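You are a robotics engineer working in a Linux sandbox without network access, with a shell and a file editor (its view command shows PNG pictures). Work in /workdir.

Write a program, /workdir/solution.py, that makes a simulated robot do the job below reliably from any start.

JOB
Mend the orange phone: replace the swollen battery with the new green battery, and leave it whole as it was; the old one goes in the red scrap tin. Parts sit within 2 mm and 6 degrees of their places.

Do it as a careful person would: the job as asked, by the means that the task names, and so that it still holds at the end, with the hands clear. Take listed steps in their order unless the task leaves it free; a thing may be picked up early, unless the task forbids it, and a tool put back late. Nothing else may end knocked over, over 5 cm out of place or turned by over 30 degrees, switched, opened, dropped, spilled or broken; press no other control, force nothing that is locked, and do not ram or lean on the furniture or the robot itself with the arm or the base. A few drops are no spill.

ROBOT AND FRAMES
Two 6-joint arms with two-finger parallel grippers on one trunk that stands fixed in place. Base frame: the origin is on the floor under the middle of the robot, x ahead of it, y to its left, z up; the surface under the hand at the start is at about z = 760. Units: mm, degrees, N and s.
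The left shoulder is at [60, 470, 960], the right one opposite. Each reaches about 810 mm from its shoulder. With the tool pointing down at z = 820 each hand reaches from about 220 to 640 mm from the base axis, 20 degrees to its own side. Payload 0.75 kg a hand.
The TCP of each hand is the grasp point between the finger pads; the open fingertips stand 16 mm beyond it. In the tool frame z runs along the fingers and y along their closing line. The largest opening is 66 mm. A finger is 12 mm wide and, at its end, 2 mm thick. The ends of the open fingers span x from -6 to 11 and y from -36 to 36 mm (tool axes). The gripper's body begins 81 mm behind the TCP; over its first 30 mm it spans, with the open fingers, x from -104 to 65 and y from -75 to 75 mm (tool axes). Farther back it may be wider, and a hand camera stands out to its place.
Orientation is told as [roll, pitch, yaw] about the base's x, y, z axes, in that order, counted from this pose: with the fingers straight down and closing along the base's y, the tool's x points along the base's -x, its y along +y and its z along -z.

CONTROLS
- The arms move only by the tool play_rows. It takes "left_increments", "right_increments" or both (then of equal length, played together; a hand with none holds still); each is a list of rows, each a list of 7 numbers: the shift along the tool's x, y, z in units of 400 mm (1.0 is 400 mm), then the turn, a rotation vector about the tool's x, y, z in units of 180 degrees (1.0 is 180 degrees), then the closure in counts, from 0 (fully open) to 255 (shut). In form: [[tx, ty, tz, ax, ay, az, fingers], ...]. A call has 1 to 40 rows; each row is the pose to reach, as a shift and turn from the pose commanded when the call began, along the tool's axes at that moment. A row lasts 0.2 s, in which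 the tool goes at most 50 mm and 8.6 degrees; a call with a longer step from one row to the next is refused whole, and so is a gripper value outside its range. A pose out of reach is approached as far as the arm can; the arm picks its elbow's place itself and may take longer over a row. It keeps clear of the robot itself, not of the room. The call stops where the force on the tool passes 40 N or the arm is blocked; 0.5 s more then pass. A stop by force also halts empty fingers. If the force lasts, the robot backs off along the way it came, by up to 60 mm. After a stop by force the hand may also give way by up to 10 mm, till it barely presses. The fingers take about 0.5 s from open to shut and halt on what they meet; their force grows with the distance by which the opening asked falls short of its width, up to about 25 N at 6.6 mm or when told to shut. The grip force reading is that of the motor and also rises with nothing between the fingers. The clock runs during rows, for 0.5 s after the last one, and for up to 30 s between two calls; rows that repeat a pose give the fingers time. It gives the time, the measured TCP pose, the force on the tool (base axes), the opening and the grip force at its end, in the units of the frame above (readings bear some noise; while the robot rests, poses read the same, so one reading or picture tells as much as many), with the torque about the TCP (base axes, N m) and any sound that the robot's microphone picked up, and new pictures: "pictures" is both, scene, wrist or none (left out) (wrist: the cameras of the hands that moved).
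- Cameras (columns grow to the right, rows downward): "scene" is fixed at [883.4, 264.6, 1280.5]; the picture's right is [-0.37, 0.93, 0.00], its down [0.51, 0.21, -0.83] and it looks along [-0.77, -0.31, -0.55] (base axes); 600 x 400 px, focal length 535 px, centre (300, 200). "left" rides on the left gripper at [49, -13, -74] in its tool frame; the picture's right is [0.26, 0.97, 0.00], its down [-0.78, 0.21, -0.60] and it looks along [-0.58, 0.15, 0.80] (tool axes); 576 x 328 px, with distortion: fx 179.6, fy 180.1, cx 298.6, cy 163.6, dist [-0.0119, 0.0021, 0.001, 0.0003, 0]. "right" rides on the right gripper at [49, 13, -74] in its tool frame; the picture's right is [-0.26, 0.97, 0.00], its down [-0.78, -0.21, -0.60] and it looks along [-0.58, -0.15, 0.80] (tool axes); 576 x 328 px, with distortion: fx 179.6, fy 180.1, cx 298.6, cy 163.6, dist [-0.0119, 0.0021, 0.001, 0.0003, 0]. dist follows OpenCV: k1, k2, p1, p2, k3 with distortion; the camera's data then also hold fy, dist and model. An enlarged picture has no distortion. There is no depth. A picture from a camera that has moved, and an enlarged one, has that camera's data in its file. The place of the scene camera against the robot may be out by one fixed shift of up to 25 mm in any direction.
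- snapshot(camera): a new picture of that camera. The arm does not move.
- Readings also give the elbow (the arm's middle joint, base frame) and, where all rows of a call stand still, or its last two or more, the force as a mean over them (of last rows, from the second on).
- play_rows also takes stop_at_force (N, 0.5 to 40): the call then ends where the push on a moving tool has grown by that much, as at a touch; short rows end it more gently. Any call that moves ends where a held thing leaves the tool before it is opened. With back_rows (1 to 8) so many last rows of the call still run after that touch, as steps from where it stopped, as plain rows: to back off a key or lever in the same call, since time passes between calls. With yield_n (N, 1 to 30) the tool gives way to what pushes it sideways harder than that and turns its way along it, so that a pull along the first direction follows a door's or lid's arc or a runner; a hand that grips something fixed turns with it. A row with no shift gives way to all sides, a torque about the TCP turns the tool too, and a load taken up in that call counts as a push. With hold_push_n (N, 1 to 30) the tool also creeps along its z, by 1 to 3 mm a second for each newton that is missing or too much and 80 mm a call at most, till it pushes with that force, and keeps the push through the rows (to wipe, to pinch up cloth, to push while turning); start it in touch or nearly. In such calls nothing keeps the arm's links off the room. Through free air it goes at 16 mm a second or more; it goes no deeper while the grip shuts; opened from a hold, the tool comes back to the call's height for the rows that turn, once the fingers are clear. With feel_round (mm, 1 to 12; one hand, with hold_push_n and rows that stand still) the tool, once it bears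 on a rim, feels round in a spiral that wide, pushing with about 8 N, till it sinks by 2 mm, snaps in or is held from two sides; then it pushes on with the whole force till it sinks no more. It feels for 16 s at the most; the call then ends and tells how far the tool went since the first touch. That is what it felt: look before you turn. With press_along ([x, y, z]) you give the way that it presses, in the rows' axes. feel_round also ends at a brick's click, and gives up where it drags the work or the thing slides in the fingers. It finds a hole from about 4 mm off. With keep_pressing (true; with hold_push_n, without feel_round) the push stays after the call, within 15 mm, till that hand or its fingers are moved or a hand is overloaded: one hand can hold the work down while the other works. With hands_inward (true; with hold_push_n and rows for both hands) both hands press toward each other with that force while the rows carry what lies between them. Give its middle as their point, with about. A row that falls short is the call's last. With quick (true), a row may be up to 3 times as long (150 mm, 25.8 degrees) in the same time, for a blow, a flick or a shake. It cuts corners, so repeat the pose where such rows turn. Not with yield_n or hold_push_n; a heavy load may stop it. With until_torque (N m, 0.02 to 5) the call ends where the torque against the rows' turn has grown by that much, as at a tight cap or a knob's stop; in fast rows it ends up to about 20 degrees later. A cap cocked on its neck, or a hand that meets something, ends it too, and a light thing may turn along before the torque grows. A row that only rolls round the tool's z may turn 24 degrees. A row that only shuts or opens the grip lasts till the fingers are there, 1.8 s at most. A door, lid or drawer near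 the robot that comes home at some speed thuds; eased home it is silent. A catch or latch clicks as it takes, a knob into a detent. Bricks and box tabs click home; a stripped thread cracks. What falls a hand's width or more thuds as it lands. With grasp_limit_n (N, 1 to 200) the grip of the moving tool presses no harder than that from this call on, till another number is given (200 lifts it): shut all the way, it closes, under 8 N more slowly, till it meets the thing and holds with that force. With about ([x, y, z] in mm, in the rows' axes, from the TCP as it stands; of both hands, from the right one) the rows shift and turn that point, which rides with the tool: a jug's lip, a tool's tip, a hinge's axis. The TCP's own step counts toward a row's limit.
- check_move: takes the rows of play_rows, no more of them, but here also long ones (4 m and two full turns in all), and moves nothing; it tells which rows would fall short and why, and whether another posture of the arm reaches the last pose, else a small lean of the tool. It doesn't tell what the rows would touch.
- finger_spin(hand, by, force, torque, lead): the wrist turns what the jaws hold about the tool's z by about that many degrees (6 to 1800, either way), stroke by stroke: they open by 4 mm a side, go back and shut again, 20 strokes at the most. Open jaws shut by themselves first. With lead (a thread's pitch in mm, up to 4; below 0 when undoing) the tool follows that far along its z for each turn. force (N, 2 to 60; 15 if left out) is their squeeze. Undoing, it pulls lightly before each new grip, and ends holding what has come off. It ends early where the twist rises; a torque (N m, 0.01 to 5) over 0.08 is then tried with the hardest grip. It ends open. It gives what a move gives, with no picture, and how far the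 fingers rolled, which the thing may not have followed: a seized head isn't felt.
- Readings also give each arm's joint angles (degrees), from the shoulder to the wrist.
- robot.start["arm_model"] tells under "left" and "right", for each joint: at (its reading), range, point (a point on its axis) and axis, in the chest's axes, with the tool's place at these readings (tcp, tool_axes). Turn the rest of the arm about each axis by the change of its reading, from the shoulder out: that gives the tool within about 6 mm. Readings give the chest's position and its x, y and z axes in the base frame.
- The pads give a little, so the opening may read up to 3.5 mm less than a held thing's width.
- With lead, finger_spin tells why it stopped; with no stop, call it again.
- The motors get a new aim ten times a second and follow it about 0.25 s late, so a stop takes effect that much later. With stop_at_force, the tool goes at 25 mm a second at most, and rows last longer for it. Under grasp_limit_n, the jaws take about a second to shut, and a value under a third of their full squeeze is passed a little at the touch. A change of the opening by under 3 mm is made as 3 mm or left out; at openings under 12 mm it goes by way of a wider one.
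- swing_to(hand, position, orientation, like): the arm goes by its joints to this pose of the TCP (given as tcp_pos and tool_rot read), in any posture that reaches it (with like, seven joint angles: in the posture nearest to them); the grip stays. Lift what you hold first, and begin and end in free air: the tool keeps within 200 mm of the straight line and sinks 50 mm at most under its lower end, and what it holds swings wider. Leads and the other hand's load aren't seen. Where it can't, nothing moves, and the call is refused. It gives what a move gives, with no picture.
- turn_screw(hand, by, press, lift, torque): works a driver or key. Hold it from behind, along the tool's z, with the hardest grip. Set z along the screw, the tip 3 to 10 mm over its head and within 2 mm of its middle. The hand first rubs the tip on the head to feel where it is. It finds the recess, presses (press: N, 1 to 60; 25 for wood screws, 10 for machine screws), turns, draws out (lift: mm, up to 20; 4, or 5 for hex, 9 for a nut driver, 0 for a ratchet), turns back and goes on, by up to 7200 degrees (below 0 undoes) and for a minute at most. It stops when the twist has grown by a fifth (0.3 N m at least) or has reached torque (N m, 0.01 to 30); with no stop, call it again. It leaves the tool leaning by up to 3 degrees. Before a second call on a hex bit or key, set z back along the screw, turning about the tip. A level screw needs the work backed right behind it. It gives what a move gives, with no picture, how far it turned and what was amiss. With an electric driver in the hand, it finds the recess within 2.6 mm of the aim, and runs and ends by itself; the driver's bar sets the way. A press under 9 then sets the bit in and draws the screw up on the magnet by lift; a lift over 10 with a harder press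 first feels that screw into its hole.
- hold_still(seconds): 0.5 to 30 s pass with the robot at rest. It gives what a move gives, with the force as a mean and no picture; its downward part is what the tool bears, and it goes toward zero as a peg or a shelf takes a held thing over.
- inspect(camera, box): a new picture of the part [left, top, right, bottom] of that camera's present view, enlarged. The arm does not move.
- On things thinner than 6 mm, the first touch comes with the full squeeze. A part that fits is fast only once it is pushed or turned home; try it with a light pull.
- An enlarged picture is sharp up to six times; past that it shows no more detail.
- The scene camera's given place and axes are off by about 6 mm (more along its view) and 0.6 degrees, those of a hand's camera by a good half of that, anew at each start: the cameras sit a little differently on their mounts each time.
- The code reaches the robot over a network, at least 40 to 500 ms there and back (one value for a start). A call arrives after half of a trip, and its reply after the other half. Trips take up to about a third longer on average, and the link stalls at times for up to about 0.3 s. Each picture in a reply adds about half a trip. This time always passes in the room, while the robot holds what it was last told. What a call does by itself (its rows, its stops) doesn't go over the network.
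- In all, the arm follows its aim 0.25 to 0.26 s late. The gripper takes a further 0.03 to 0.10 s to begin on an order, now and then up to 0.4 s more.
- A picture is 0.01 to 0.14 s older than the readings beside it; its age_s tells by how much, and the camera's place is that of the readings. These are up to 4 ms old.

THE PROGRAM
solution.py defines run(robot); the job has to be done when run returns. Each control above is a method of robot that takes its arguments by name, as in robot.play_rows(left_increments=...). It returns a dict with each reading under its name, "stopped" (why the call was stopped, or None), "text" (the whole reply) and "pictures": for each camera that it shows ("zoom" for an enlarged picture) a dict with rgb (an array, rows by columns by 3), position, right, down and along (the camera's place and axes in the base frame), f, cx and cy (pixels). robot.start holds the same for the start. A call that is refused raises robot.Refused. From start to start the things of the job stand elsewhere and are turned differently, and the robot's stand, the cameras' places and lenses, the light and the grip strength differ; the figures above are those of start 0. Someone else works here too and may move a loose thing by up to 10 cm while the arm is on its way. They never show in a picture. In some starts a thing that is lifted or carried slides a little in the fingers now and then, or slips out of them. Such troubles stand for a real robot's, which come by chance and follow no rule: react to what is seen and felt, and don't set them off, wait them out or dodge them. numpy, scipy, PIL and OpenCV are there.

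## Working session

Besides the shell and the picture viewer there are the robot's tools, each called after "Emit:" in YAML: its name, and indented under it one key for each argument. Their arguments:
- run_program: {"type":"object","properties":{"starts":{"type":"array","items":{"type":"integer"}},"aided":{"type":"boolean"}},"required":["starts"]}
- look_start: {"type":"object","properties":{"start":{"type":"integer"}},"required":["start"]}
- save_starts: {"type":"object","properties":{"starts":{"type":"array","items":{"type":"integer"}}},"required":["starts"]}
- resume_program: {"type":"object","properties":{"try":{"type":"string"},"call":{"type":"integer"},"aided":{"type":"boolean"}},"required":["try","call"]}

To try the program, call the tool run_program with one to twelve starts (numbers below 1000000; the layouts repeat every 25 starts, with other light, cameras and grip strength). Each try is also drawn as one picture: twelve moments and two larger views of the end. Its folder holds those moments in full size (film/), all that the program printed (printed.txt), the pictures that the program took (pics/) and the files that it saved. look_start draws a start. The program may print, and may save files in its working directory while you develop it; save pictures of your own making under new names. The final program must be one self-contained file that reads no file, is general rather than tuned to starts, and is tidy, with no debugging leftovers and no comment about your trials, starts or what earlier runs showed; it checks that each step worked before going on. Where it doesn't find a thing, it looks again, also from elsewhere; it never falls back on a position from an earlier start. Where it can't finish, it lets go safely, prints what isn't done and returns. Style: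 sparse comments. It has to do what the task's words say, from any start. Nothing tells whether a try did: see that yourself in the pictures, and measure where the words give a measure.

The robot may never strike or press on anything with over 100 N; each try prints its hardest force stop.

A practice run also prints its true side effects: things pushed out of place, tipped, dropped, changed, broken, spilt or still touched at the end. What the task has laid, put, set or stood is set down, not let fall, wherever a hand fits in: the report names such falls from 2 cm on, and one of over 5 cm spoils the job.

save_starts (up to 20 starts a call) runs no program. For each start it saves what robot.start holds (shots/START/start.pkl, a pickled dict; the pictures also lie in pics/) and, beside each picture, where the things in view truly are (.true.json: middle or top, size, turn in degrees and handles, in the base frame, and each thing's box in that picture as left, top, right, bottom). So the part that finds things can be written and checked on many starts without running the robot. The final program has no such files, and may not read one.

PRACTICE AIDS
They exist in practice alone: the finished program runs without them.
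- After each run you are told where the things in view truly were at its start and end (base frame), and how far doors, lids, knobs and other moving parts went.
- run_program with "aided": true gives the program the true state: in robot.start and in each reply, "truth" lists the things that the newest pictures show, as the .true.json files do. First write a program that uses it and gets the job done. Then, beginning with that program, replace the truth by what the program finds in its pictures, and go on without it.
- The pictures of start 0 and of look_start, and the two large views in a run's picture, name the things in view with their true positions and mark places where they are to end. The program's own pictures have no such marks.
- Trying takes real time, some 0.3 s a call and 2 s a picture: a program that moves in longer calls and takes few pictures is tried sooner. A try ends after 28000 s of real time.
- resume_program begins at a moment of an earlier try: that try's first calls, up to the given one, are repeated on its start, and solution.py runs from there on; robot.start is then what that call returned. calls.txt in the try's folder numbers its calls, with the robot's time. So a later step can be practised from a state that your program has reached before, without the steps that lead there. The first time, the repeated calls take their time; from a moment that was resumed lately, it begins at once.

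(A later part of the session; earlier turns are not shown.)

```bash
cd /workdir && cat src/bench.py src/plan.py src/dev.py src/x8.py
```

```text
class Thing:
    """A thing where it was last seen; `place` is its pose in the hand or the phone that has it, if any.

    `misses` counts the looks that failed, `upsets` the drops and failed grips after which it may lie askew.
    """

    def __init__(s, name, kind, z=BENCH, grips=(), seat=None, pull=None):
        s.name, s.kind, s.grips, s.seat, s.pull = name, kind, list(grips), seat, pull
        s.within, s.place, s.misses, s.upsets = None, pose(420, 60, z), 1, 0

    @property
    def T(s):
        return s.place if s.within is None else s.within.T @ s.place

    @T.setter
    def T(s, T):
        s.place = T if s.within is None else inv(s.within.T) @ T

    def pass_to(s, within):
        T, s.within = s.T, within
        s.T = T

    def clamped(s):
        """The pose with its sides flat between the jaws that hold it."""
        G = inv(s.place) @ DOWN
        return s.within.T @ inv(tips(G[0, 3], 0, G[2, 3], -math.degrees(math.asin(G[2, 0])), 180 * (G[0, 0] < 0)))

    def box(s):
        return apply(s.T, s.kind.corners)

    def gap(s, P):
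        """The distance of points from the thing's box, below zero inside it."""
        local = apply(inv(level(s.T)), P)
        out = np.maximum(s.kind.low - local, local - s.kind.high)
        out[..., 2] = local[..., 2] - s.kind.top
        return np.linalg.norm(np.maximum(out, 0), axis=-1) + np.minimum(out.max(-1), 0)

    def tried(s, grip):
        s.grips = [(cost + 0.4 * (other is grip), other) for cost, other in s.grips]

    def covers(s, T):
        return s.gap(np.r_[T[:2, 3], BENCH]) < 0


def cast(eye, P, z):
    """Where points appear at this height, seen from the eye."""
    return eye + (P - eye) * (z - eye[2]) / (P[..., 2:] - eye[2])


def square(n):
    return np.ones((n, n), np.uint8)


class Bench:
    """A map of how far each place on the bench is from its edge and from clutter."""
    XS, YS = np.arange(150, 700, CELL), np.arange(-450, 520, CELL)

    def __init__(s, pic, things):
        P = lattice(s.XS, s.YS, (BENCH,)).reshape(len(s.XS), -1, 3)
        rgb = cv2.medianBlur(sample(pic.rgb, pic.pixels(P), outside=0), 5)
        total = rgb.sum(-1) + 30
        covered = np.zeros(total.shape, np.uint8)
        for thing in things:
            cells = s.cells(cast(pic.place[:3, 3], thing.box(), BENCH))
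            cv2.fillConvexPoly(covered, cv2.convexHull(cells.astype(np.int32)), 1)
        beside = (cv2.dilate(covered, square(31)) > 0) & (total > 60)
        covered = cv2.dilate(covered, square(17)) > 0
        beside &= ~covered
        hue, light = (rgb[..., 0] - rgb[..., 1]) / total, total / np.median(total[beside])
        even = cv2.morphologyEx(light, cv2.MORPH_GRADIENT, square(5)) < 0.2
        bare = even & (light > 0.68) & (np.abs(hue - np.median(hue[beside])) < 0.05)
        labels = cv2.connectedComponents(cv2.morphologyEx((bare | covered).astype(np.uint8), cv2.MORPH_OPEN, square(9)))[1]
        bare = labels == np.bincount(labels[covered]).argmax()
        holes = cv2.connectedComponents((~bare).astype(np.uint8))[1]
        bare |= ~np.isin(holes, holes[cv2.erode((~bare).astype(np.uint8), square(8)) > 0])
        hull = np.zeros(total.shape, np.uint8)
        cv2.fillConvexPoly(hull, cv2.convexHull(np.argwhere(bare & ~covered)[:, ::-1].astype(np.int32)), 1)
        s.room = cv2.distanceTransform(np.pad(hull * bare, 1), cv2.DIST_L2, 5)[1:-1, 1:-1] * CELL
        s.ends = s.YS[np.flatnonzero(hull.any(0))[[0, -1]]]
        s.shift = np.zeros(3)

    def cells(s, P):
        return (P[..., 1::-1] - (s.YS[0], s.XS[0])) / CELL

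    def margin(s, P):
        return sample(s.room, s.cells(P - s.shift), outside=0)


HOLD = tips(30, 0, 3.5, 32)
BAY = pose(-10, 0, 6.5)
CARRY = BENCH + 36
PLAY = 11


def grips(places, height, pitches, yaws, reverse=0.3):
    """Poses of the fingertips on a thing, each with a cost that grows along the lists."""
    return [(0.5 * i + 0.1 * j + reverse * k, tips(u, 0, height + 5 * abs(math.sin(math.radians(p))), p, yaw))
            for i, u in enumerate(places) for j, p in enumerate(pitches) for k, yaw in enumerate(yaws)]


def crowding(gap, least, ample):
    return np.where(gap < least, np.inf, 3 * rise(gap, ample, least) ** 2)


def cheapest(options, what):
    best = min(options, key=lambda option: option[0], default=(np.inf,))
    if best[0] == np.inf:
        raise Trouble('found no ' + what)
    return best


class Site:
    """The things on the bench, and the choice of places, hands and grips for them."""

    def __init__(s, hands):
        s.hands, s.bench = hands, None
        on_battery = grips((0,), 1.6, (10, 0, 20, -10, 30, -20), (0, 180))
        s.phone = Thing('phone', SHUT, grips=grips((0, 14), 2.5, (0, 10, -10, 20, 30, -20), (0, 180)))
        s.door = Thing('door', DOOR, grips=grips((-8,), 0.7, (10, 20, 0, 30, -10), (180, 0), 2),
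                       seat=pose(z=9), pull=tips(-8, 0, 1.2, 21, 180))
        s.old = Thing('swollen battery', OLD, grips=on_battery, seat=BAY, pull=tips(-2, 0, 1.8, 18, 180))
        s.new = Thing('new battery', NEW, BENCH + REST.top, on_battery, BAY, s.old.pull)
        s.tin, s.rest = Thing('tin', TIN), Thing('battery rest', REST)
        s.things = [s.phone, s.new, s.tin, s.door, s.old, s.rest]
        for part in (s.door, s.old):
            s.assign(part, s.phone, part.seat)

    def assign(s, thing, within, place):
        thing.within, thing.place, thing.misses, thing.upsets = within, place, 0, 0
        s.phone.kind = SHUT if s.door.within is s.phone else OPEN

    def lying(s, but=None):
        return [thing for thing in s.things if thing.within is None and thing is not but]

    def held(s, hand):
        return next((thing for thing in s.things if thing.within is hand), None)

    def clear(s, thing):
        sole = apply(level(thing.T), thing.kind.sole) * (1, 1, 0) + (0, 0, BENCH)
        return all(other.gap(sole).min() > 8 for other in s.lying(but=thing))

    def scrapped(s):
        note('scrapped', s.tin.gap(s.old.box() * (1, 1, 0)).max(), (s.old.T - s.tin.T)[2, 3])  #DEV
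        overhang = s.tin.gap(s.old.box() * (1, 1, 0)).max()
        return overhang < 3 and (s.old.T - s.tin.T)[2, 3] < (9 if overhang < -2 else 6)

    def places(s, thing, headings, centre=(400, 20), span=(140, 300)):
        """Level poses on the bench that are free for a thing, each with a cost for being cramped."""
        middles = lattice(*(c + np.arange(-r, r + 1, 10) for c, r in zip(centre, span)), (BENCH,))
        found = []
        for yaw in headings:
            R = pose(yaw=yaw)[:3, :3]
            P = middles[:, None] + thing.kind.sole @ R.T
            cost = crowding(s.bench.margin(P).min(1), 12, 50)
            for other in s.lying(but=thing):
                cost += crowding(other.gap(P).min(1), 10, 45)
            found += [(c, frame(R, p)) for c, p in zip(cost, middles) if c < np.inf]
        return found

    def hindrance(s, thing, T, grip):
        """The cost of other things being near the open fingers."""
        fingers = [finger_corners(thing.kind.width + PLAY, side, (0, 8, 16, 24, 32)) for side in (-1, 1)]
        P = apply(T @ grip, np.vstack(fingers))
        return sum(3 * rise(other.gap(P).min(), 12, 0) ** 2 for other in s.lying(but=thing) if not other.covers(T))

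    def route(s, thing, start, goals):
        """The best way to bring a thing to one of the goals: its cost, the hand, the grip and the goal."""
        best = np.inf, None, None, None
        ways = [(cost + hand.strain(start @ grip, goal @ grip), hand, grip, goal)
                for hand in s.hands for cost, grip in thing.grips for goal in goals]
        for cost, hand, grip, goal in sorted(ways, key=lambda way: way[0]):
            if cost >= best[0]:
                break
            cost += s.hindrance(thing, start, grip) + s.hindrance(thing, goal, grip)
            best = min(best, (cost, hand, grip, goal), key=lambda way: way[0])
        return best

    def stopover(s, thing, goals):
        """A place to change hands or grips on the way to the goals."""
        places = sorted(s.places(thing, range(0, 360, 30), span=(140, 120)), key=lambda place: place[0] + place[1][0, 3] / 100)
        return cheapest(((cost + s.route(thing, thing.T, [T])[0] + s.route(thing, T, goals)[0], T) for cost, T in places[:600:3]),
                        f'way to carry the {thing.name}')[1]

    def roles(s, T):
        """The cost of opening the phone at this pose, the hand that holds it down and the hand that pulls."""
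        return min(((holder.strain(T @ HOLD) + max(worker.strain(T @ part.seat @ part.pull) for part in (s.door, s.old)), holder, worker)
                    for holder, worker in (s.hands, s.hands[::-1])), key=lambda roles: roles[0])

    def in_tin(s):
        return [level(s.tin.T) @ pose(z=4, yaw=yaw) for yaw in range(0, 360, 30)]

    def workplace(s):
        """A pose of the phone that both hands reach well, near to the tin and the new battery."""
        def onward(T):
            worker, pull = s.roles(T)[2], s.old.pull
            to_tin = min(worker.strain(T @ BAY @ pull, goal @ pull) for goal in s.in_tin())
            return min(to_tin, 3) + min(s.route(s.new, s.new.T, [T @ BAY])[0], 4) + min(s.route(s.phone, s.phone.T, [T])[0], 5)

        headings = [side + turn for side in (-90, 90) for turn in range(-40, 41, 10)]
        places = [(cost + s.roles(T)[0] + s.hindrance(s.phone, T, HOLD), T) for cost, T in s.places(s.phone, headings, (360, 0), (100, 100))
                  if s.roles(T)[0] < np.inf]
        places = sorted(places, key=lambda place: place[0])[:600:3]
        return cheapest(((cost + onward(T), T) for cost, T in places), 'place on the bench that both hands reach')[1]

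    def aside(s, thing):
        """A free place near the hand for what it holds."""
        hand, T = thing.within, thing.T
        grip = inv(thing.place)
        places = s.places(thing, heading(T) + np.arange(-90, 91, 30))
        return cheapest(((cost + 2 * hand.strain(P @ grip) + np.linalg.norm((P - T)[:2, 3]) / 150 + (1 - P[:3, 0] @ T[:3, 0]) / 2, P)
                         for cost, P in places), f'free place for the {thing.name}')[1]

    def lookout(s, part):
        """Where to hold a part near its seat so that the hand sees most of the phone; after a miss, a new place."""
        hand, grip, seat = part.within, inv(part.place), s.phone.T @ part.seat
        marks = np.vstack(list(OPEN.patches.values()))[::5]
        P = apply(raised(s.phone.T, OPEN.face), marks * (1, 1, 0))
        options = []
        for u, v in lattice(range(-45, 46, 15), range(-75, 76, 25)):
            T = pose(*seat[:2, 3], CARRY, yaw=heading(seat)) @ pose(u, v)
            unseen = np.average(~hand.would_see(T @ grip, P, apply(T, part.kind.corners)), weights=np.abs(marks[:, 2]))
            overhang = rise(s.bench.margin(apply(T, part.kind.sole)).min(), 25, 0)
            way = np.linalg.norm((T - part.T)[:2, 3])
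            options.append((5 * (unseen + overhang) + hand.strain(T @ grip) + way / 300 + s.phone.misses * (way < 40), T))
        return cheapest(options, 'view of the phone')[1]

    def near(s, thing, home):
        """The free place nearest to where a thing lay."""
        places = s.places(thing, [heading(home)], home[:2, 3], (100, 100))
        return cheapest(((cost + np.linalg.norm((T - home)[:2, 3]) / 4, T) for cost, T in places), f'free place for the {thing.name}')[1]

    def parking(s, hand, eye):
        """A pose to the hand's own side in which the arm hides the work least from the scene camera."""
        targets = np.vstack([lattice((300, 400, 500), (-100, 0, 100), (BENCH,))] + [thing.T[:3, 3] for thing in s.lying()])
        rays = (targets - eye) / np.linalg.norm(targets - eye, axis=1)[:, None]
        side = 1 if hand.side == 'left' else -1
        options = []
        for x, y, z in lattice((230, 300, 370, 440), (220, 280, 340), (960, 1060)):
            T = tips(x, side * y, z)
            if hand.strain(T) < np.inf:
                joints = np.vstack([hand.chain.forward(hand.chain.guess(T))[2], T[:3, 3]])
                links = np.linspace(joints[1:-1], joints[2:], 6).reshape(-1, 1, 3)
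                hidden = rise(np.linalg.norm(np.cross(links - eye, rays), axis=-1).min(0), 130, 40).sum()
                outside = max(y + 70 - abs(s.bench.ends[int(side > 0)]), 0)
                options.append((hidden + outside / 10 + np.linalg.norm((x - 300, y - 280, z - 960)) / 200, T))
        return cheapest(options, 'place to park')[1]

import pickle, glob, os
np.set_printoptions(suppress=True, precision=1, linewidth=200)
MOVES = []
VERBOSE = [False]

import builtins
def print(*a, quiet=False):
    with open('log.txt', 'a') as f:
        builtins.print(*a, file=f)
    if not quiet and str(a[0]).startswith(('Trouble', 'Done', 'Not done')):
        builtins.print(*a)

def note(*a):
    print('  ', *[round(float(x), 2) if isinstance(x, float) else ' '.join(str(x).split()) for x in a])

def rel(T):
    return np.r_[T[:3, 3], Rotation.from_matrix(T[:3, :3]).as_euler('xyz', degrees=True)]

def reltip(T):
    return rel(T @ DOWN)

def log(rig, part, reply):
    extra = [l for l in reply['text'].split('\n') if not l.startswith(('left_', 'right_', 'time_s', 'chest', 'stops so')) and 'joints allow' not in l]
    for h in part:
        MOVES.append((h.side, h.q.copy(), h.aim.copy(), h.force.copy(), len(part[h])))
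        if VERBOSE[0] or extra:
            print(f"#{rig.robot.n} t{reply['time_s']} {h.side} at", h.T[:3, 3], 'lag', error(h.T, h.command)[:3], 'F', h.force, 'q', h.q, 'aim', h.aim - h.q, 'open', h.opening, extra or '')

SHORT = {'orange phone': 'phone', 'orange battery door': 'door', 'swollen battery': 'old', 'new green battery': 'new', 'red scrap tin': 'tin', 'battery rest': 'rest'}

class Counted:
    def __init__(s, robot, n=0):
        s._r, s.n, s.start, s.Refused = robot, n, robot.start, robot.Refused
        s.truth = {}
        s.keep(robot.start)
    def keep(s, r):
        s.t = r.get('time_s', getattr(s, 't', 0))
        for t in r.get('truth', []):
            if t['name'] in SHORT and 'centre' in t:
                s.truth[SHORT[t['name']]] = t
        s.seen = [SHORT[t['name']] for t in r.get('truth', []) if t['name'] in SHORT and 'centre' in t]
    def __getattr__(s, k):
        f = getattr(s._r, k)
        def g(*a, **kw):
            s.n += 1
            r = f(*a, **kw)
            s.keep(r)
            return r
        return g
    def show(s, *names):
        print('   truth:', ' | '.join(f"{n} {[int(x) for x in t['centre']]} y{t['yaw'] + 90:.0f} t{t['tilt']}" for n, t in s.truth.items() if n in (names or ('phone', 'door', 'old', 'new'))))
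    def true(s, name):
        t = s.truth[name]
        T = pose(*t['centre'][:2], t['foot_top_z'][0], yaw=t['yaw'] + 90)
        return T @ pose(15) if name == 'door' else T

class Saver(pickle.Pickler):
    def persistent_id(s, o):
        if isinstance(o, Kind):
            return next(k for k in 'SHUT OPEN DOOR NEW OLD TIN REST'.split() if globals()[k] is o)
        return 'robot' if isinstance(o, Counted) else None
    def reducer_override(s, o):
        if isinstance(o, Picture):
            return Picture, (o.data,), dict(place=o.place)
        if isinstance(o, type) and o.__name__ in globals() and globals()[o.__name__] is o and o.__module__ == Rig.__module__:
            return eval, (f'__import__("builtins").SOL["{o.__name__}"]',)
        return NotImplemented

def save(name, robot, state):
    with open(name + '.pkl', 'wb') as f:
        pickle.dump((robot.n, robot.truth), f)
        Saver(f).dump(state)
    print('CHECKPOINT', name, robot.n)

def load(robot, run, name):
    builtins.SOL = globals()
    with open(sorted(glob.glob(f'/workdir/runs/{run}*'))[-1] + f'/{name}.pkl', 'rb') as f:
        n, truth = pickle.load(f)
        robot = Counted(robot, n)
        robot.truth = {**truth, **robot.truth}
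        u = pickle.Unpickler(f)
        u.persistent_load = lambda k: robot if k == 'robot' else globals()[k]
        return robot, u.load()

def draw(pic, name, z=1.5):
    im = cv2.resize(pic.rgb[..., ::-1].astype(np.uint8), None, fx=z, fy=z, interpolation=cv2.INTER_CUBIC)
    L = getattr(pic, 'last', None)
    if L:
        for p, o, sh, r in zip(L['uv'], L['ok'], L['shown'], L['res']):
            c = (255, 0, 0) if not sh else (0, 255, 0) if o and abs(r) < 0.6 else (0, 255, 255) if o and abs(r) < 1.2 else (0, 0, 255)
            cv2.circle(im, tuple(int(x) for x in np.clip((p + 0.5) * z, -9999, 9999)), 1, c, -1)
    cv2.imwrite(name + '.jpg', im)



def seen(job, hand, pic, thing, T, share, what):
    n = job.robot.n
    key = {'swollen battery': 'old', 'new battery': 'new'}.get(thing.name, thing.name)
    side = hand.side if hand else ''
    share = np.round(share, 2).tolist()
    if T is None:
        note(f'#{n}', side, what, key, 'NOT FOUND', share)
    elif hand:
        note(f'#{n}', side, what, key, 'at', rel(T), 'tip', reltip(inv(T) @ hand.T), share)
    elif moved(T, thing.T):
        note(f'#{n}', what, key, 'MOVED to', rel(T), 'from', rel(thing.T), share)
    if hand:
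        draw(pic, f'fit{n:03d}_{key}_{what}', 1)
    kind = next(k for k in 'SHUT OPEN DOOR NEW OLD TIN REST'.split() if globals()[k] is thing.kind)
    with open('looks.pkl', 'ab') as f:
        pickle.dump(dict(n=n, side=side, what=what, kind=kind, place=pic.place, hidden=cv2.imencode('.png', pic.hidden.astype(np.uint8))[1],
                         expected=thing.T, T=T, share=share, truth={k: dict(v) for k, v in job.robot.truth.items()}, hand=hand and hand.T), f)

def troubled(job):
    print(f'   at call {job.robot.n}', [(h.side, h.T[:3, 3], h.opening, h.force) for h in job.hands])
    if job.robot.truth: job.robot.show()

def begin(job, name):
    print(f'== {name}  (call {job.robot.n}, t {job.robot.t})')
    if job.robot.truth: job.robot.show()
    save('step' + name.split()[0] + name.split()[-1], job.robot, job)


_play = Rig.play
_rng = np.random.default_rng()
_drops = {}
_job = []
_init = Job.__init__
def _keep(s, robot):
    _init(s, robot)
    _job.append(s)
Job.__init__ = _keep
def _dropping(s, paths, hold=0):
    job = _job[-1]
    for h, p in paths.items():
        thing = job.site.held(h)
        if thing and h.grips(thing.kind) and len(p) > 2 and thing.T[2, 3] > BENCH + 22 and np.linalg.norm((p[-1] - p[0])[:2, 3]) > 25 and p[-1][2, 3] > BENCH + 22:
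            key = (thing.name, job.old.within is job.tin)
            if _drops.get(key, 0) < (1 if thing is job.phone else 2) and _rng.random() < (0.3 if thing is job.phone else 0.7):
                def hemmed(T):
                    A = T @ thing.place
                    sole = apply(level(A), thing.kind.sole) * (1, 1, 0) + (0, 0, BENCH)
                    return min(o.gap(sole).min() for o in job.site.lying()) < 6
                ks = [k for k in range(len(p)) if hemmed(p[k])] or list(range(len(p)))
                k = ks[_rng.integers(len(ks))]
                _drops[key] = _drops.get(key, 0) + 1
                _play(s, {h: p[:k + 1]}, 2)
                h.asked = min(h.opening + 8, WIDE)
                _play(s, {h: [h.command]}, 4)
                h.jaws(0)
                s.call('snapshot', camera='scene')
                print('DROPPED', thing.name)
                raise Trouble('injected drop of the ' + thing.name)
    return _play(s, paths, hold)
Rig.play = _dropping
```

```bash
cd /workdir && cat src/see.py; ls runs | tail -20; cat final.sh mk.sh; cat dev/ends.sh
```

```text
ORANGE, RED, GREEN, GREY, DARK = range(5)
CELL = 2.0


def rise(x, low, high):
    return np.clip((x - low) / (high - low), 0, 1)


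def sample(image, uv, outside=None):
    flat = uv.reshape(len(uv), -1, 2).astype(np.float32)
    border = dict(borderMode=cv2.BORDER_REPLICATE) if outside is None else dict(borderValue=outside)
    return cv2.remap(image, flat, None, cv2.INTER_LINEAR, **border).reshape(uv.shape[:-1] + image.shape[2:])


class Picture:
    """For each colour, a picture holds how likely a pixel has it and a shade that falls at its edges."""

    def __init__(s, data):
        s.data = data
        s.rgb = data['rgb'].astype(np.float32)
        s.place = frame(upright([data['right'], data['down'], data['along']]), data['position'])
        s.hidden = np.zeros(s.rgb.shape[:2], np.float32)
        r, g, b = cv2.split(cv2.GaussianBlur(s.rgb, (0, 0), 0.8))
        total = r + g + b + 30
        redness, yellowness = (r - g) / total, (g - b) / total
        warm = rise(redness - 0.45 * yellowness, 0.055, 0.085)
        hue = rise(yellowness / np.maximum(redness, 0.01), 0.2, 0.35)
        light = total / total[total > total.mean()].mean()
        lit, bright = rise(light, 0.25, 0.4), rise(light, 0.35, 0.65)
        s.likely = [warm * hue * lit, warm * (1 - hue), rise(-redness, 0.01, 0.04) * lit,
                    bright * rise(np.abs(redness) + yellowness, 0.11, 0.07), 1 - bright]
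        around = cv2.GaussianBlur(total, (0, 0), 4) + 30
        shade = 6 * (r - g) / around
        s.paleness = np.log((b + 15) / (np.maximum(r, g) + 15))
        s.shades = [shade, shade - 3 * (g - b) / around, -shade, 10 * (b - 0.55 * r) / around, -np.sqrt(total / 100)]

    def pixels(s, P):
        d = s.data
        C = apply(inv(s.place), P)
        x, y = (C[..., i] / np.maximum(C[..., 2], 1) for i in (0, 1))
        if 'dist' in d:
            k1, k2, p1, p2, k3 = d['dist']
            r = np.minimum(x * x + y * y, 5)
            x, y = x * k + 2 * p1 * x * y + p2 * (r + 2 * x * x), y * k + p1 * (r + 2 * y * y) + 2 * p2 * x * y
        return np.stack([d['cx'] - 0.5 + d['f'] * x, d['cy'] - 0.5 + d.get('fy', d['f']) * y], -1)

    def hide(s, P):
        """Marks what lies behind the convex body with these corners."""
        hull = cv2.convexHull(np.clip(s.pixels(P), -5000, 5000).astype(np.int32))
        cv2.fillConvexPoly(s.hidden, hull, 1)

    def shows(s, uv):
        return sample(s.hidden, uv, outside=1) < 0.01


def outline(u0, u1, half, r0=0.0, r1=0.0, step=1.5):
    """Points and outward normals round a rectangle with corner radii r0 at u0 and r1 at u1."""
    out = []
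    for u, r, s in ((u0, r0, -1), (u1, r1, 1)):
        out += [(u, v, s, 0) for v in np.arange(-half + r + step / 2, half - r, step)]
        for t in (-1, 1):
            for a in np.arange(step / 2, r * np.pi / 2, step) / max(r, 1e-6):
                nu, nv = s * np.cos(a), t * np.sin(a)
                out.append((u - s * r + r * nu, t * (half - r) + r * nv, nu, nv))
    for t in (-1, 1):
        out += [(u, t * half, 0, t) for u in np.arange(u0 + r0 + step / 2, u1 - r1, step)]
    return np.array(out, float)


def walls(points, low, high, colour):
    """Edges of an upright wall: its foot where it faces the camera, its top where it doesn't."""
    u = points[:, 0]
    return np.c_[points, low + 0 * u, high + 0 * u, colour + 0 * u]


def prism(*parts):
    E = np.vstack(parts)

    def edges(eye):
        near = ((eye[:2] - E[:, :2]) * E[:, 2:4]).sum(1) > 0
        N = np.c_[E[:, 2:4], np.zeros(len(E))]
        return np.c_[E[:, :2], np.where(near, E[:, 4], E[:, 5])], N, np.cross(N, (0, 0, 1.0)), E[:, 6].astype(int)
    return edges


def finger_edges(opening):
    P, N, D = [], [], []
    for s in (-1, 1):
        y = s * opening / 2
        for start, along, normal in (((5, y, 0), (-10, 0, 0), (0, 0, 1)),
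                                     ((-5, y, 0), (-3.7, s * 0.95, -12), (-1, 0, 0.3)),
                                     ((5, y + s * 1.7, 0), (2.44, s * 5.2, -12), (0, s, 0.65))):
            P.append(start + np.linspace(0.12, 0.88, 16)[:, None] * along)
            N.append(np.tile(normal, (16, 1)))
            D.append(np.tile(along, (16, 1)) / 12)
    return lambda eye: (np.vstack(P), np.vstack(N).astype(float), np.vstack(D), np.full(96, DARK))


def finger_corners(opening, side, depths=(0, 75)):
    return np.array([(x, side * (opening / 2 + y), 0.5 - d) for d in depths
                     for x in (-5.5 - 0.31 * d, 5.5 + 0.2 * d) for y in (0.08 * d - 0.5, 2.2 + 0.43 * d)])


def area(u0, u1, half, weight):
    P = lattice(np.arange(u0 + 0.5, u1), np.arange(0.5 - half, half))
    return np.c_[P, np.full(len(P), weight / len(P))]


def ring(u0, u1, half, weight):
    P = np.vstack([outline(u0 - d, u1 + d, half + d, step=1)[:, :2] for d in range(3, 10)])
    return np.c_[P, np.full(len(P), -weight / len(P))]


def patch(u0, u1, half, weight=1.0):
    """Weighted points that favour a colour inside a rectangle and its absence round it."""
    return np.vstack([area(u0, u1, half, weight), ring(u0, u1, half, weight)])


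def between(u, low, high):
    return (u > low) & (u < high)


class Kind:
    """A thing's box, patches of colour and edges; if it looks the same turned about a middle, a spot may tell."""

    def __init__(s, u0, u1, half, top, patches=None, edges=None, middle=None, spot=None, face=None):
        s.low, s.high = np.array([u0, -half, 0.0]), np.array([u1, half, top])
        s.top, s.width = top, 2 * half
        s.corners = lattice(*zip(s.low - 0.7, s.high + 0.7))
        s.sole = lattice(np.linspace(u0, u1, 9), np.linspace(-half, half, 5), (0,))
        s.patches, s.edges, s.middle, s.spot, s.face = patches, edges, middle, spot, face or top


def kinds():
    whole = outline(-56, 56, 24, 9, 9)
    cap, door = outline(26.3, 56, 24, 0, 9), outline(-56, 25.8, 24, 9, 0)
    lens = walls(outline(39.4, 48.6, 4.6, 4.6, 4.6) * (1, 1, -1, -1), 14.1, 14.1, ORANGE)
    body, seam = whole[whole[:, 0] < 24], cap[:, 2] < 0
    label = outline(-26.5, 22.4, 17)
    sticker = walls(outline(-23.25, -14.85, 12.15) * (1, 1, -1, -1), 5.2, 5.2, GREEN)

    def skirt(points, top):
        return np.where(between(points[:, 0], -42, -18), top, top - 5)

    def battery(colour, spot, *marks):
        edges = prism(walls(label, np.where(label[:, 2] > 0, 5.2, 0), 5.2, colour), *marks)
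        return Kind(-26.5, 26.5, 17, 5.2, {colour: patch(-26.5, 22.4, 17, 1.25)}, edges, -2, spot)

    return (
        Kind(-56, 56, 24, 14, {ORANGE: patch(-56, 56, 24)},
             prism(walls(whole, np.where(whole[:, 0] > 26, 6.5, skirt(whole, 14)), 14, ORANGE), lens), 0, (41, 47, 3)),
        Kind(-56, 56, 24, 14, {ORANGE: patch(26, 56, 24, 0.6), DARK: np.vstack([area(-54, -38, 22, 0.4), ring(-56, 56, 24, 0.4)])},
             prism(walls(cap[~seam], 6.5, 14, ORANGE), walls(cap[seam] * (1, 1, -1, -1), 14, 14, DARK), lens,
                   walls(body, 0, np.where(between(body[:, 0], -27, 7), 6.5, 9), DARK)), face=12),
        Kind(-56, 25.8, 24, 5, {ORANGE: patch(-56, 25.8, 24)}, prism(walls(door, skirt(door, 5), 5, ORANGE)), -15, (-48, -42, 6)),
        battery(GREEN, (-23, -16, 10), sticker), battery(GREY, None),
        Kind(-55, 55, 45, 22, {RED: patch(-55, 55, 45)}, prism(walls(outline(-54.2, 54.2, 44.2, 7.5, 7.5, 2), 5, 22, RED)), 0, face=18),
        Kind(-40, 40, 30, 16))


SHUT, OPEN, DOOR, NEW, OLD, TIN, REST = kinds()


def search(pic, kind, near, reach):
    """Level poses whose patches suit the picture, with their scores: the best by another pose, then the best in reach."""
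    span = np.arange(-reach - 80, reach + 80.1, CELL)
    P = near[:3, 3] + lattice(span, span, (kind.face,)).reshape(len(span), -1, 3)
    uv = pic.pixels(P)
    shown = pic.shows(uv)
    maps = {c: np.where(shown, sample(pic.likely[c], uv), 0.3).astype(np.float32) for c in kind.patches}
    away = np.hypot(*np.meshgrid(span, span))
    close, far = [], []
    for turn in range(-180, 180, 5) if kind.middle is None else range(-90, 90, 5):
        yaw = heading(near) + turn
        score = np.where(away > reach, -9, -away / 4000)
        for colour, points in kind.patches.items():
            kernel = np.zeros((91, 91), np.float32)
            cells = np.round(points[:, :2] @ pose(yaw=yaw)[:2, :2].T / CELL + 45).astype(int)
            np.add.at(kernel, tuple(cells.T), points[:, 2])
            score += cv2.filter2D(maps[colour], -1, kernel)
        for found, part in [(far, score)] + [(close, np.where(away < 16, score, -9))] * (abs(turn) <= 10):
            found.append((part.max(), pose(*P.reshape(-1, 3)[part.argmax(), :2], near[2, 3], yaw=yaw)))
    best = [max(close, key=lambda f: f[0])]
    for score, T in sorted(far, key=lambda f: -f[0]):
        if len(best) < 5 and all(score > other or moved(T, kept, 15, 25) for other, kept in best):
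            best.append((score, T))
    return best


def facing(pic, T, kind, like):
    """The pose or the same end for end: whichever has the pale spot in its place, else the one more like another."""
    def evidence(A):
        def paleness(points):
            return sample(pic.paleness, pic.pixels(apply(A, np.c_[points[:, :2], np.full(len(points), kind.top)]))).mean()

        likeness = 0.015 * A[:3, 0] @ like[:3, 0]
        if kind.spot is None:
            return likeness
        return likeness + paleness(area(*kind.spot, 1)) - paleness(outline(*np.add(kind.spot, (-3, 3, 3))))

    return T if kind.middle is None else max(T, T @ pose(2 * kind.middle, yaw=180), key=evidence)


def normals(pic, T, P, N, D):
    uv = pic.pixels(apply(T, P))
    t = pic.pixels(apply(T, P + 0.05 * D)) - uv
    n = np.c_[t[:, 1], -t[:, 0]] / (np.linalg.norm(t, axis=1)[:, None] + 1e-9)
    return uv, n * np.sign(((pic.pixels(apply(T, P + 0.05 * N)) - uv) * n).sum(1))[:, None]


def shades_at(pic, colour, uv, blur=0):
    out = np.zeros(uv.shape[:-1])
    for c in np.unique(colour):
        shade = cv2.GaussianBlur(pic.shades[c], (0, 0), blur) if blur else pic.shades[c]
        out[colour == c] = sample(shade, uv[colour == c])
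    return out


def best_shift(pic, T, edges, shifts, gap):
    """The pose shifted so that the strongest steps of colour fall on its edges."""
    P, N, D, colour = edges(apply(inv(T), pic.place[:3, 3]))
    n = gap * normals(pic, T, P, N, D)[1][:, None]
    uv = pic.pixels(apply(T, P[:, None] + shifts))
    step = shades_at(pic, colour, uv - n, gap / 2) - shades_at(pic, colour, uv + n, gap / 2)
    return T @ frame(p=shifts[(np.clip(step, -0.7, 0.7) * pic.shows(uv - n) * pic.shows(uv + n)).sum(0).argmax()])


def halfway(pic, uv, n):
    """How far along n the colour is half way from one side's to the other's."""
    offset = np.zeros(len(uv))
    for _ in range(2):
        c = sample(pic.rgb, uv[:, None] + (offset[:, None] + np.arange(-3, 3.1, 0.5))[..., None] * n[:, None])
        inner, outer = c[:, :2].mean(1), c[:, -2:].mean(1)
        share = np.einsum('ijk,ik->ij', c[:, 2:-2] - outer[:, None], inner - outer) / (((inner - outer) ** 2).sum(1)[:, None] + 1)
        offset = np.clip(offset + (np.clip(share, -0.2, 1.2).mean(1) - 0.5) * 4.5, -2, 2)
    return offset


def fit(pic, T, edges, radii, sigma):
    """Draws a thing's edges onto those of the picture. Gives the pose and the share of edges found."""
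    prior = T
    for radius in radii:
        P, N, D, colour = edges(apply(inv(T), pic.place[:3, 3]))
        uv, n = normals(pic, T, P, N, D)
        shown = pic.shows(uv + 2 * n) & pic.shows(uv - 2 * n)
        if shown.sum() < 30:
            return T, 0.0
        s = np.arange(-radius - 1, radius + 1.01, 0.5)
        line = uv[:, None] + s[None, :, None] * n[:, None]
        profile, clear = shades_at(pic, colour, line), pic.shows(line)
        step = (profile[:, :-4] - profile[:, 4:]) * clear[:, :-4] * clear[:, 4:]
        k = np.clip(step.argmax(1), 1, step.shape[1] - 2)
        a, b, c = (step[np.arange(len(k)), k + j] for j in (-1, 0, 1))
        ok = shown & (b >= a) & (b >= c) & (b > 0.07)
        target = (uv * n).sum(1) + s[k + 2] + halfway(pic, uv + s[k + 2, None] * n, n)
        for turn in range(5):
            at = (pic.pixels(apply(T, P)) * n).sum(1)
            J = np.stack([(pic.pixels(apply(T @ delta(e * 0.01), P)) * n).sum(1) - at for e in np.eye(6)], 1) / 0.01
            scale = max(0.5, radius / (2 + 2 * turn))
            w = ok * np.clip(b / 0.25, 0, 1) / (1 + ((target - at) / scale) ** 2) ** 2
            hold = np.diag((4 * scale / np.asarray(sigma, float)) ** 2)
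            T = T @ delta(np.linalg.solve(J.T @ (J * w[:, None]) + hold, J.T @ (w * (target - at)) + hold @ undelta(inv(T) @ prior)))
    pic.last = dict(uv=uv, ok=ok, shown=shown, res=target - at, P=P, b=b)  #DEV
    return T, (ok & (np.abs(target - at) < 1.5)).sum() / shown.sum()


def track(pic, guesses, kind, turns):
    """Fits a thing that lies within a centimetre and about these angles of one of the guessed poses."""
    sigma, span = (50, 50, 50, *turns), np.arange(-10, 10.1)
    fits = []
    for T in guesses:
        fits.append(fit(pic, T, kind.edges, (10, 6, 3, 2), sigma))
        if fits[-1][1] < 0.9:
            shifted = best_shift(pic, T, kind.edges, lattice(span, span, (0,)), 4)
            fits.append(fit(pic, shifted, kind.edges, (8, 5, 3, 2), sigma))
    best = max(fits, key=lambda result: result[1])
    fit(pic, best[0], kind.edges, (2,), sigma)  #DEV
    return best


def find(pic, kind, near, reach, tilt=3):
    """The pose of a thing that lies within reach of another pose, or None."""
    found, sigma = [], (20, 20, 10, tilt, tilt, 10)
    for score, T in search(pic, kind, near, reach):
        if score > 0.25:
            T = facing(pic, fit(pic, T, kind.edges, (6, 4, 3), sigma)[0], kind, near)
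            T, share = fit(pic, T, kind.edges, (4, 3), sigma)
            if share > 0.4 and score + share > 1.1:
                found.append((score + share, T))
                found[-1] += (score, share)  #DEV
    pic.found = np.round([f[2:] for f in sorted(found, key=lambda f: -f[0])], 2).tolist()  #DEV
    if found: fit(pic, max(found, key=lambda f: f[0])[1], kind.edges, (3,), sigma)  #DEV
    return max(found, key=lambda f: f[0])[1] if found else None
043_start22
043_start24
044_start24
044_start3
045_start100
045_start101
045_start102
045_start103
045_start104
045_start105
045_start106
045_start107
045_start108
045_start109
046_start110
046_start111
046_start112
046_start113
046_start114
046_start116
cat src/geo.py src/see.py src/arm.py src/bench.py src/plan.py src/job.py | grep -v '#DEV$' | python3 -c "
import sys,re
t=sys.stdin.read()
t=re.sub(r'\n{4,}','\n\n\n',t)
t=re.sub(r'([^\n])\n\n(class |def |[A-Z_]+ = )',r'\1\n\n\n\2',t) if 0 else t
open('solution.py','w').write(t)"
python3 -m py_compile solution.py && python3 dev/names.py solution.py; wc solution.py
cat src/geo.py src/see.py src/arm.py src/bench.py src/plan.py src/dev.py src/job.py $(for a in "$@"; do echo src/$a.py; done) > solution.py
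python3 -m py_compile solution.py
for d in /workdir/runs/$1_*; do echo "$(basename $d): $(grep -c Trouble $d/log.txt) troubles; $(tail -1 $d/log.txt | cut -c1-80)"; grep Trouble $d/log.txt | sort | uniq -c; done
```

```bash
cd /workdir && grep -n -E "pull|Trouble|==|HEARD|heard" runs/046_start112/log.txt | cut -c1-220 | head -80
```

```text
1:== find the things  (call 0, t 0.0)
10:== take off the door  (call 15, t 28.3)
24:Trouble: injected drop of the phone
38:Trouble: stopped in row 6 (left hand): the held thing left the tool; the commanded pose is now the measured one
72:   pull -0.18 [-0.2 -0.1 -8.3] holder [319.1 35.7 763.8] [ 1.7 2.6 19.8] 0
73:   pull -0.08 [ 0.4 -1.5 -10.8] holder [319. 35.7 763.8] [ 2. 3.1 20.3] 0
74:   pull -0.1 [-0. 0.1 -8.5] holder [319. 35.7 763.8] [ 2. 2.3 19.8] 0
75:   pull -0.1 [-0.2 0.4 -7.9] holder [319. 35.7 763.8] [ 2.1 3. 19.7] 0
76:   pull 0.02 [ 0.4 0.4 -11.8] holder [319.1 35.6 763.8] [ 1.7 1.4 20.8] 0
77:   pull 0.02 [ 0. 0.6 -11.1] holder [319.1 35.6 763.8] [ 1.3 2.1 20.5] 0
78:   pull 0.02 [ -0.5 1. -11.6] holder [319.1 35.6 763.8] [ 1.8 1.8 21.2] 0
79:   pull 0.85 [ -0.2 1.5 -14.3] holder [319.6 35.2 764. ] [ 1.2 0.1 22. ] 0
80:   pull 0.85 [ 0.2 1.3 -13.2] holder [319.6 35.2 764. ] [ 1.4 0. 22. ] 0
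81:   pull 1.23 [ -1.8 2.6 -15.7] holder [319.8 35.5 764. ] [ 1.2 -0.3 22.2] 0
82:   pull 1.33 [ 0.1 1.9 -15.3] holder [319.9 35.4 764. ] [ 0.9 -0.5 22.6] 0
83:   pull 1.23 [ -0.8 2.3 -14.5] holder [319.9 35.4 764. ] [ 1.4 0.1 21.6] 0
84:   pull 1.37 [ 0.1 2.2 -14.7] holder [320.3 34.8 764.2] [ 0.8 -0.6 22.3] 0
85:   pull 1.57 [ -0.4 2.6 -17.2] holder [320.3 34.8 764.2] [ 0.9 -1. 22.8] 0
86:   pull 1.57 [ 0. 2.8 -16.2] holder [320.5 34.7 764.2] [ 0.6 -1.2 22.8] 0
87:   pull 1.67 [ -0.8 3.9 -17.2] holder [320.6 34.6 764.2] [ 0.3 -1.8 22.7] 0
88:Trouble: the door did not come loose
107:   pull 0.0 [ 0.3 0.5 -6.3] holder [319.8 34. 763. ] [ 0.9 0. 23.6] 0
108:   pull 0.0 [ 0.7 -0.2 -6. ] holder [319.6 34. 763. ] [ 1.1 1.5 23.6] 0
109:   pull 0.0 [ 1. -0.7 -5.6] holder [319.8 34. 763. ] [ 1.6 1.4 23.5] 0
110:   pull 0.02 [ 0.1 1.4 -9.7] holder [319.8 34. 763. ] [ 0.2 -0.8 24.2] 0
111:   pull 0.02 [-0.5 1.4 -9.5] holder [319.8 34. 763. ] [ 0.2 0.2 23.8] 0
112:   pull 0.1 [ -0.3 0.3 -11.7] holder [319.6 34. 763. ] [ 0.9 0.3 23.8] 0
113:   pull 0.1 [ 0.1 0.4 -10.6] holder [319.6 34. 763. ] [ 1. 0.5 23.7] 0
114:   pull 0.33 [ -0.1 0.8 -14.6] holder [320.1 33.9 763.1] [ 0.5 -0.4 23.4] 0
115:   pull 0.33 [ -0.2 0.8 -13.9] holder [320. 33.9 763.1] [ 0.6 0.2 23.1] 0
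116:   pull 0.72 [ -0.8 2.2 -15.8] holder [320.4 33.6 763.2] [ 0.1 -0.7 24.3] 0
117:   pull 0.74 [ -1. 2.3 -15.4] holder [320.5 33.6 763.2] [ 0.7 -0.3 23.9] 0
118:   pull 1.33 [ -0.2 2.1 -15.7] holder [321.2 33.4 763.1] [ 0.7 -0.9 24. ] 0
119:   pull 1.67 [ -0.4 3.1 -16. ] holder [321.5 33.3 763.2] [ 0.5 -1. 24.3] 0
120:   pull 1.67 [ -1.3 3.1 -17. ] holder [321.6 33.2 763.2] [ 0.4 -2. 24.9] 0
121:   pull 1.89 [ -0. 1.5 -17.1] holder [322.2 32.5 763.6] [ 0.5 -0.9 25.5] 0
122:   pull 2.49 [ -2.1 3.6 -17.8] holder [322.4 32.1 763.7] [-0.6 -2.7 26.6] 0
123:Trouble: the door did not come loose
142:   pull 0.02 [ 0.3 -1.7 -7. ] holder [319.8 31.6 762.9] [-1.4 -3. 19.6] 0
143:   pull 0.1 [ 0.1 -0.4 -9.4] holder [319.8 31.6 762.9] [-2. -2.6 21.2] 0
144:   pull 0.0 [ 0.5 -0.3 -5. ] holder [319.8 31.5 762.9] [-1.1 -1.8 17.6] 0
145:   pull 0.1 [ -0.6 2.2 -10.3] holder [319.9 31.5 762.9] [-1.8 -3.1 20.6] 0
146:   pull 0.1 [ -0.8 1.5 -10.1] holder [319.9 31.5 762.9] [-1.3 -2.6 19.7] 0
147:   pull 0.28 [ -0.9 1.9 -12.3] holder [320. 31.5 763. ] [-1.4 -3. 21. ] 0
148:   pull 0.28 [ -0.2 1.1 -10.9] holder [320. 31.5 763. ] [-1.1 -2.3 18.9] 0
149:   pull 0.64 [ 0.1 1.4 -12.4] holder [320.6 31.4 763.1] [-1.5 -3.6 21.2] 0
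150:   pull 0.94 [ -1.6 2.2 -12.5] holder [320.7 31.3 763.1] [-1.5 -3.2 20.9] 0
151:   pull 1.25 [ -0.2 1.9 -13.7] holder [321. 31.2 763.3] [-1.6 -3.3 21.2] 0
152:   pull 1.25 [ -1.5 2.9 -13.9] holder [321.1 31.1 763.3] [-1.5 -3. 21.5] 0
153:   pull 1.44 [ -0.5 2. -14.1] holder [321.3 31.1 763.4] [-1.9 -4. 20.8] 0
154:   pull 1.44 [ -0.1 2.3 -14.3] holder [321.4 31. 763.4] [-1.6 -3.8 21.5] 0
155:   pull 2.07 [ -1.3 3.1 -15.3] holder [321.8 30.8 763.5] [-1.6 -4.3 21.7] 0
156:   pull 2.29 [ 0.5 2.5 -15.3] holder [322.5 30.3 763.5] [-1.5 -4.1 21.4] 0
157:   pull 2.59 [ -0.8 3.7 -16.4] holder [322.7 30.3 763.6] [-1.8 -5. 22.2] 0
158:Trouble: the door did not come loose
177:   pull 0.12 [ 0.7 -0.3 -5.7] holder [324.1 30.5 762.6] [-2.3 -5.5 16.6] 0
178:   pull 0.12 [-0.5 -0.1 -5.5] holder [324.1 30.5 762.6] [-2.1 -4.6 16.6] 0
179:   pull 0.1 [ 0. 0. -4.4] holder [324.1 30.5 762.6] [-1.8 -5. 16.1] 0
180:   pull 0.23 [ 0.2 1. -8.2] holder [324.4 30.5 762.6] [-2.3 -5. 16.7] 0
181:   pull 0.23 [-0.6 2.1 -7.6] holder [324.4 30.5 762.6] [-2.1 -4.1 15.9] 0
182:   pull 0.32 [ -0.6 0.8 -10.8] holder [324.4 30.6 762.6] [-2. -4.2 17.2] 0
183:   pull 0.32 [ 0.4 0.8 -9.2] holder [324.5 30.6 762.6] [-1.8 -3.2 15.7] 0
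184:   pull 0.55 [ 0.6 1.2 -11.4] holder [325.5 30.2 762.9] [-1. -4. 16.6] 0
185:   pull 0.57 [ 0.2 1.8 -9.9] holder [325.5 30.2 762.9] [-0.8 -3.4 17.2] 0
186:   pull 0.57 [ 0.1 2.1 -11.7] holder [325.6 30.2 762.9] [-1.1 -3.5 17.7] 0
187:   pull 1.25 [ -0.1 2.4 -12.6] holder [326. 30. 763.1] [-1.4 -4.4 17.9] 0
188:   pull 1.45 [ -1.3 3.5 -13.1] holder [326.5 30. 763.1] [-1. -4. 18.1] 0
189:   pull 2.1 [ 1. 1.9 -13.4] holder [327.3 29.5 763.1] [-1.3 -4.9 18.2] 0
190:   pull 2.3 [ -0.5 4.2 -14.1] holder [327.4 29.4 763.2] [-1.3 -5.1 18.2] 0
191:   pull 2.5 [ -0.6 3.7 -14.1] holder [327.7 29.3 763.3] [-1.4 -5.6 18.6] 0
192:   pull 2.62 [ 0.7 2.6 -14.2] holder [328.6 28.9 763.5] [-0.7 -5. 18.2] 0
193:Trouble: the door did not come loose
212:   pull 0.03 [ 0.4 -0.5 -1.5] holder [329.8 30. 763. ] [ 0.6 -1.7 18.2] 0
213:   pull 0.04 [-0.1 0.5 -1.1] holder [329.8 30. 763. ] [ 0.7 -1.2 18.4] 0
214:   pull 0.04 [ 0.7 -0.8 -1.6] holder [329.8 30. 763. ] [ 0.9 -1.1 18. ] 0
215:   pull 0.02 [-0.6 0.3 -2.1] holder [329.8 30. 763. ] [ 0.1 -0.9 18.4] 0
216:   pull 0.03 [ 0.3 0.6 -4.7] holder [329.9 30. 763. ] [-0. -1.1 18.2] 0
217:   pull 0.03 [ 0.2 0.7 -4.6] holder [329.9 30. 763. ] [ 0.6 -0.4 18.3] 0
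218:   pull 0.12 [ 0.3 0.2 -5.3] holder [329.9 30.1 763. ] [ 0.8 0. 16. ] 0
219:   pull 1.03 [-0.3 1.6 -7.4] holder [330.5 29.6 763.3] [ 0.3 -1.5 18.4] 0
```

```bash
cd /workdir && for d in runs/045_* runs/046_*; do echo $d; awk '/== take off the door/{f=1} /== put the swollen/{f=0} f && /pull/' $d/log.txt | tail -3 | cut -c1-200; done
```

```text
runs/045_start100
   pull 0.35 [-1.4 1.9 -9.6] holder [321.3 8.6 762.7] [-1. -0.6 17.4] 0
   pull 0.43 [ -2.3 2.1 -12.1] holder [321.4 8.6 762.8] [-0.9 -0.8 17.7] 0
   pull 25.79 [ 1.6 -1.4 -2.6] holder [321.6 8.1 762.6] [ 0.5 2.2 14.8] -1
runs/045_start101
   pull 0.27 [-1.9 0.5 -2.7] holder [443. -5.7 764.5] [ 0.5 1.6 20.3] 0
   pull 0.27 [-1.4 0.4 -2.8] holder [443. -5.7 764.5] [ 0.6 1.3 19.1] 0
   pull 22.22 [ 3.6 -3.2 -1.6] holder [443.3 -6.5 764.5] [ 0.3 0.6 21.5] -1
runs/045_start102
   pull 20.4 [-0.5 0. -2.4] holder [419.8 52.5 763.6] [ 0.8 3. 16.4] -1
runs/045_start103
   pull 0.4 [ -2. 2.1 -15.5] holder [348.2 30.4 764.3] [-1. -1.4 23.4] 0
   pull 0.73 [ -1.7 2.7 -15.8] holder [348.4 30.2 764.4] [-1.2 -2. 23.6] 0
   pull 27.52 [ 1.3 -2.3 -2.2] holder [349. 29.2 763.6] [-0.8 0.1 21.6] -1
runs/045_start104
   pull 24.48 [-0.8 -0.4 -2.6] holder [343.1 32. 762.2] [-0.8 -0.1 21.4] -1
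runs/045_start105
   pull 0.5 [ 0.1 0.6 -12. ] holder [301.7 5.5 763.3] [-0.4 -1.1 20.3] 0
   pull 0.5 [ -0.3 0.8 -10.3] holder [301.8 5.5 763.3] [ 0.7 0.2 18.9] 0
   pull 26.05 [ 0.8 -0.3 -1.9] holder [302. 5.2 763.2] [-0.1 1.3 16.6] -1
runs/045_start106
   pull 1.06 [ -1.1 1.6 -14.9] holder [368.6 -3.6 764.4] [-1.4 -1.4 22.2] 0
   pull 2.48 [ -2.5 3.4 -15.4] holder [369.4 -3.9 764.5] [-1.6 -2.2 22.6] 0
   pull 25.62 [ 2.9 -2.9 -3.1] holder [369.9 -4.8 763.6] [-1.6 -0.8 18.6] -1
runs/045_start107
   pull 23.0 [ 0.3 0. -3. ] holder [358.8 -0.5 762.6] [ 0.7 0.9 16.1] -1
runs/045_start108
   pull 24.42 [-0.9 -0.9 -3.6] holder [322.9 -7.3 762.9] [-1.1 0.6 19.4] -1
runs/045_start109
   pull 2.65 [ -1.9 3.4 -14.6] holder [ 343.2 -124. 764. ] [-0. -1.5 22.4] 0
   pull 4.56 [ -1.4 1.5 -14.9] holder [ 345. -125.7 764.2] [ 0.4 -2.5 23.9] 0
   pull 18.84 [ 1.3 -1.7 -0.7] holder [ 345.3 -127.3 762.6] [ 0.3 -1.3 19.1] -1
runs/046_start110
   pull 26.27 [ 0.1 -0.4 -2.2] holder [337.2 31.6 762.7] [-1.4 -1.2 17.2] -1
runs/046_start111
   pull 23.47 [-1.3 -0.3 -1.9] holder [325. -58.6 763.3] [-1.3 -0.4 18.5] -1
runs/046_start112
   pull 1.92 [ 0.8 1.4 -16.7] holder [337.4 29.3 763.4] [-0.8 -3.1 24. ] 0
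   pull 1.92 [ 0.8 1.4 -15.4] holder [337.5 29.3 763.4] [-0.1 -2.4 23.7] 0
   pull 2.4 [ -0.8 2.5 -18.1] holder [337.6 29.2 763.6] [-0.7 -3.1 24. ] 0
runs/046_start113
   pull 8.29 [ 0.9 -0.7 -2.1] holder [343.1 -51.1 764.2] [ 0.6 0.7 20.9] 0
   pull 8.59 [-0.1 -0.3 -2.8] holder [343.1 -51.1 764.2] [ 0.6 0.6 20.1] 0
   pull 13.96 [ 1.3 -1.4 -2. ] holder [343.1 -51.1 764.2] [ 0.4 0.5 20.1] 0
runs/046_start114
   pull 0.17 [-0.3 0.2 -8.2] holder [377.2 17. 763.8] [-0.2 -0.5 19.4] 0
   pull 25.43 [ 1.2 -0.4 -2.4] holder [377.2 17. 763.7] [ 0.4 -0.5 19.8] -1
runs/046_start116
   pull 21.87 [ 2.4 -3.3 -2.7] holder [405.9 9.7 762.7] [ 1.3 0.9 20. ] -1
```

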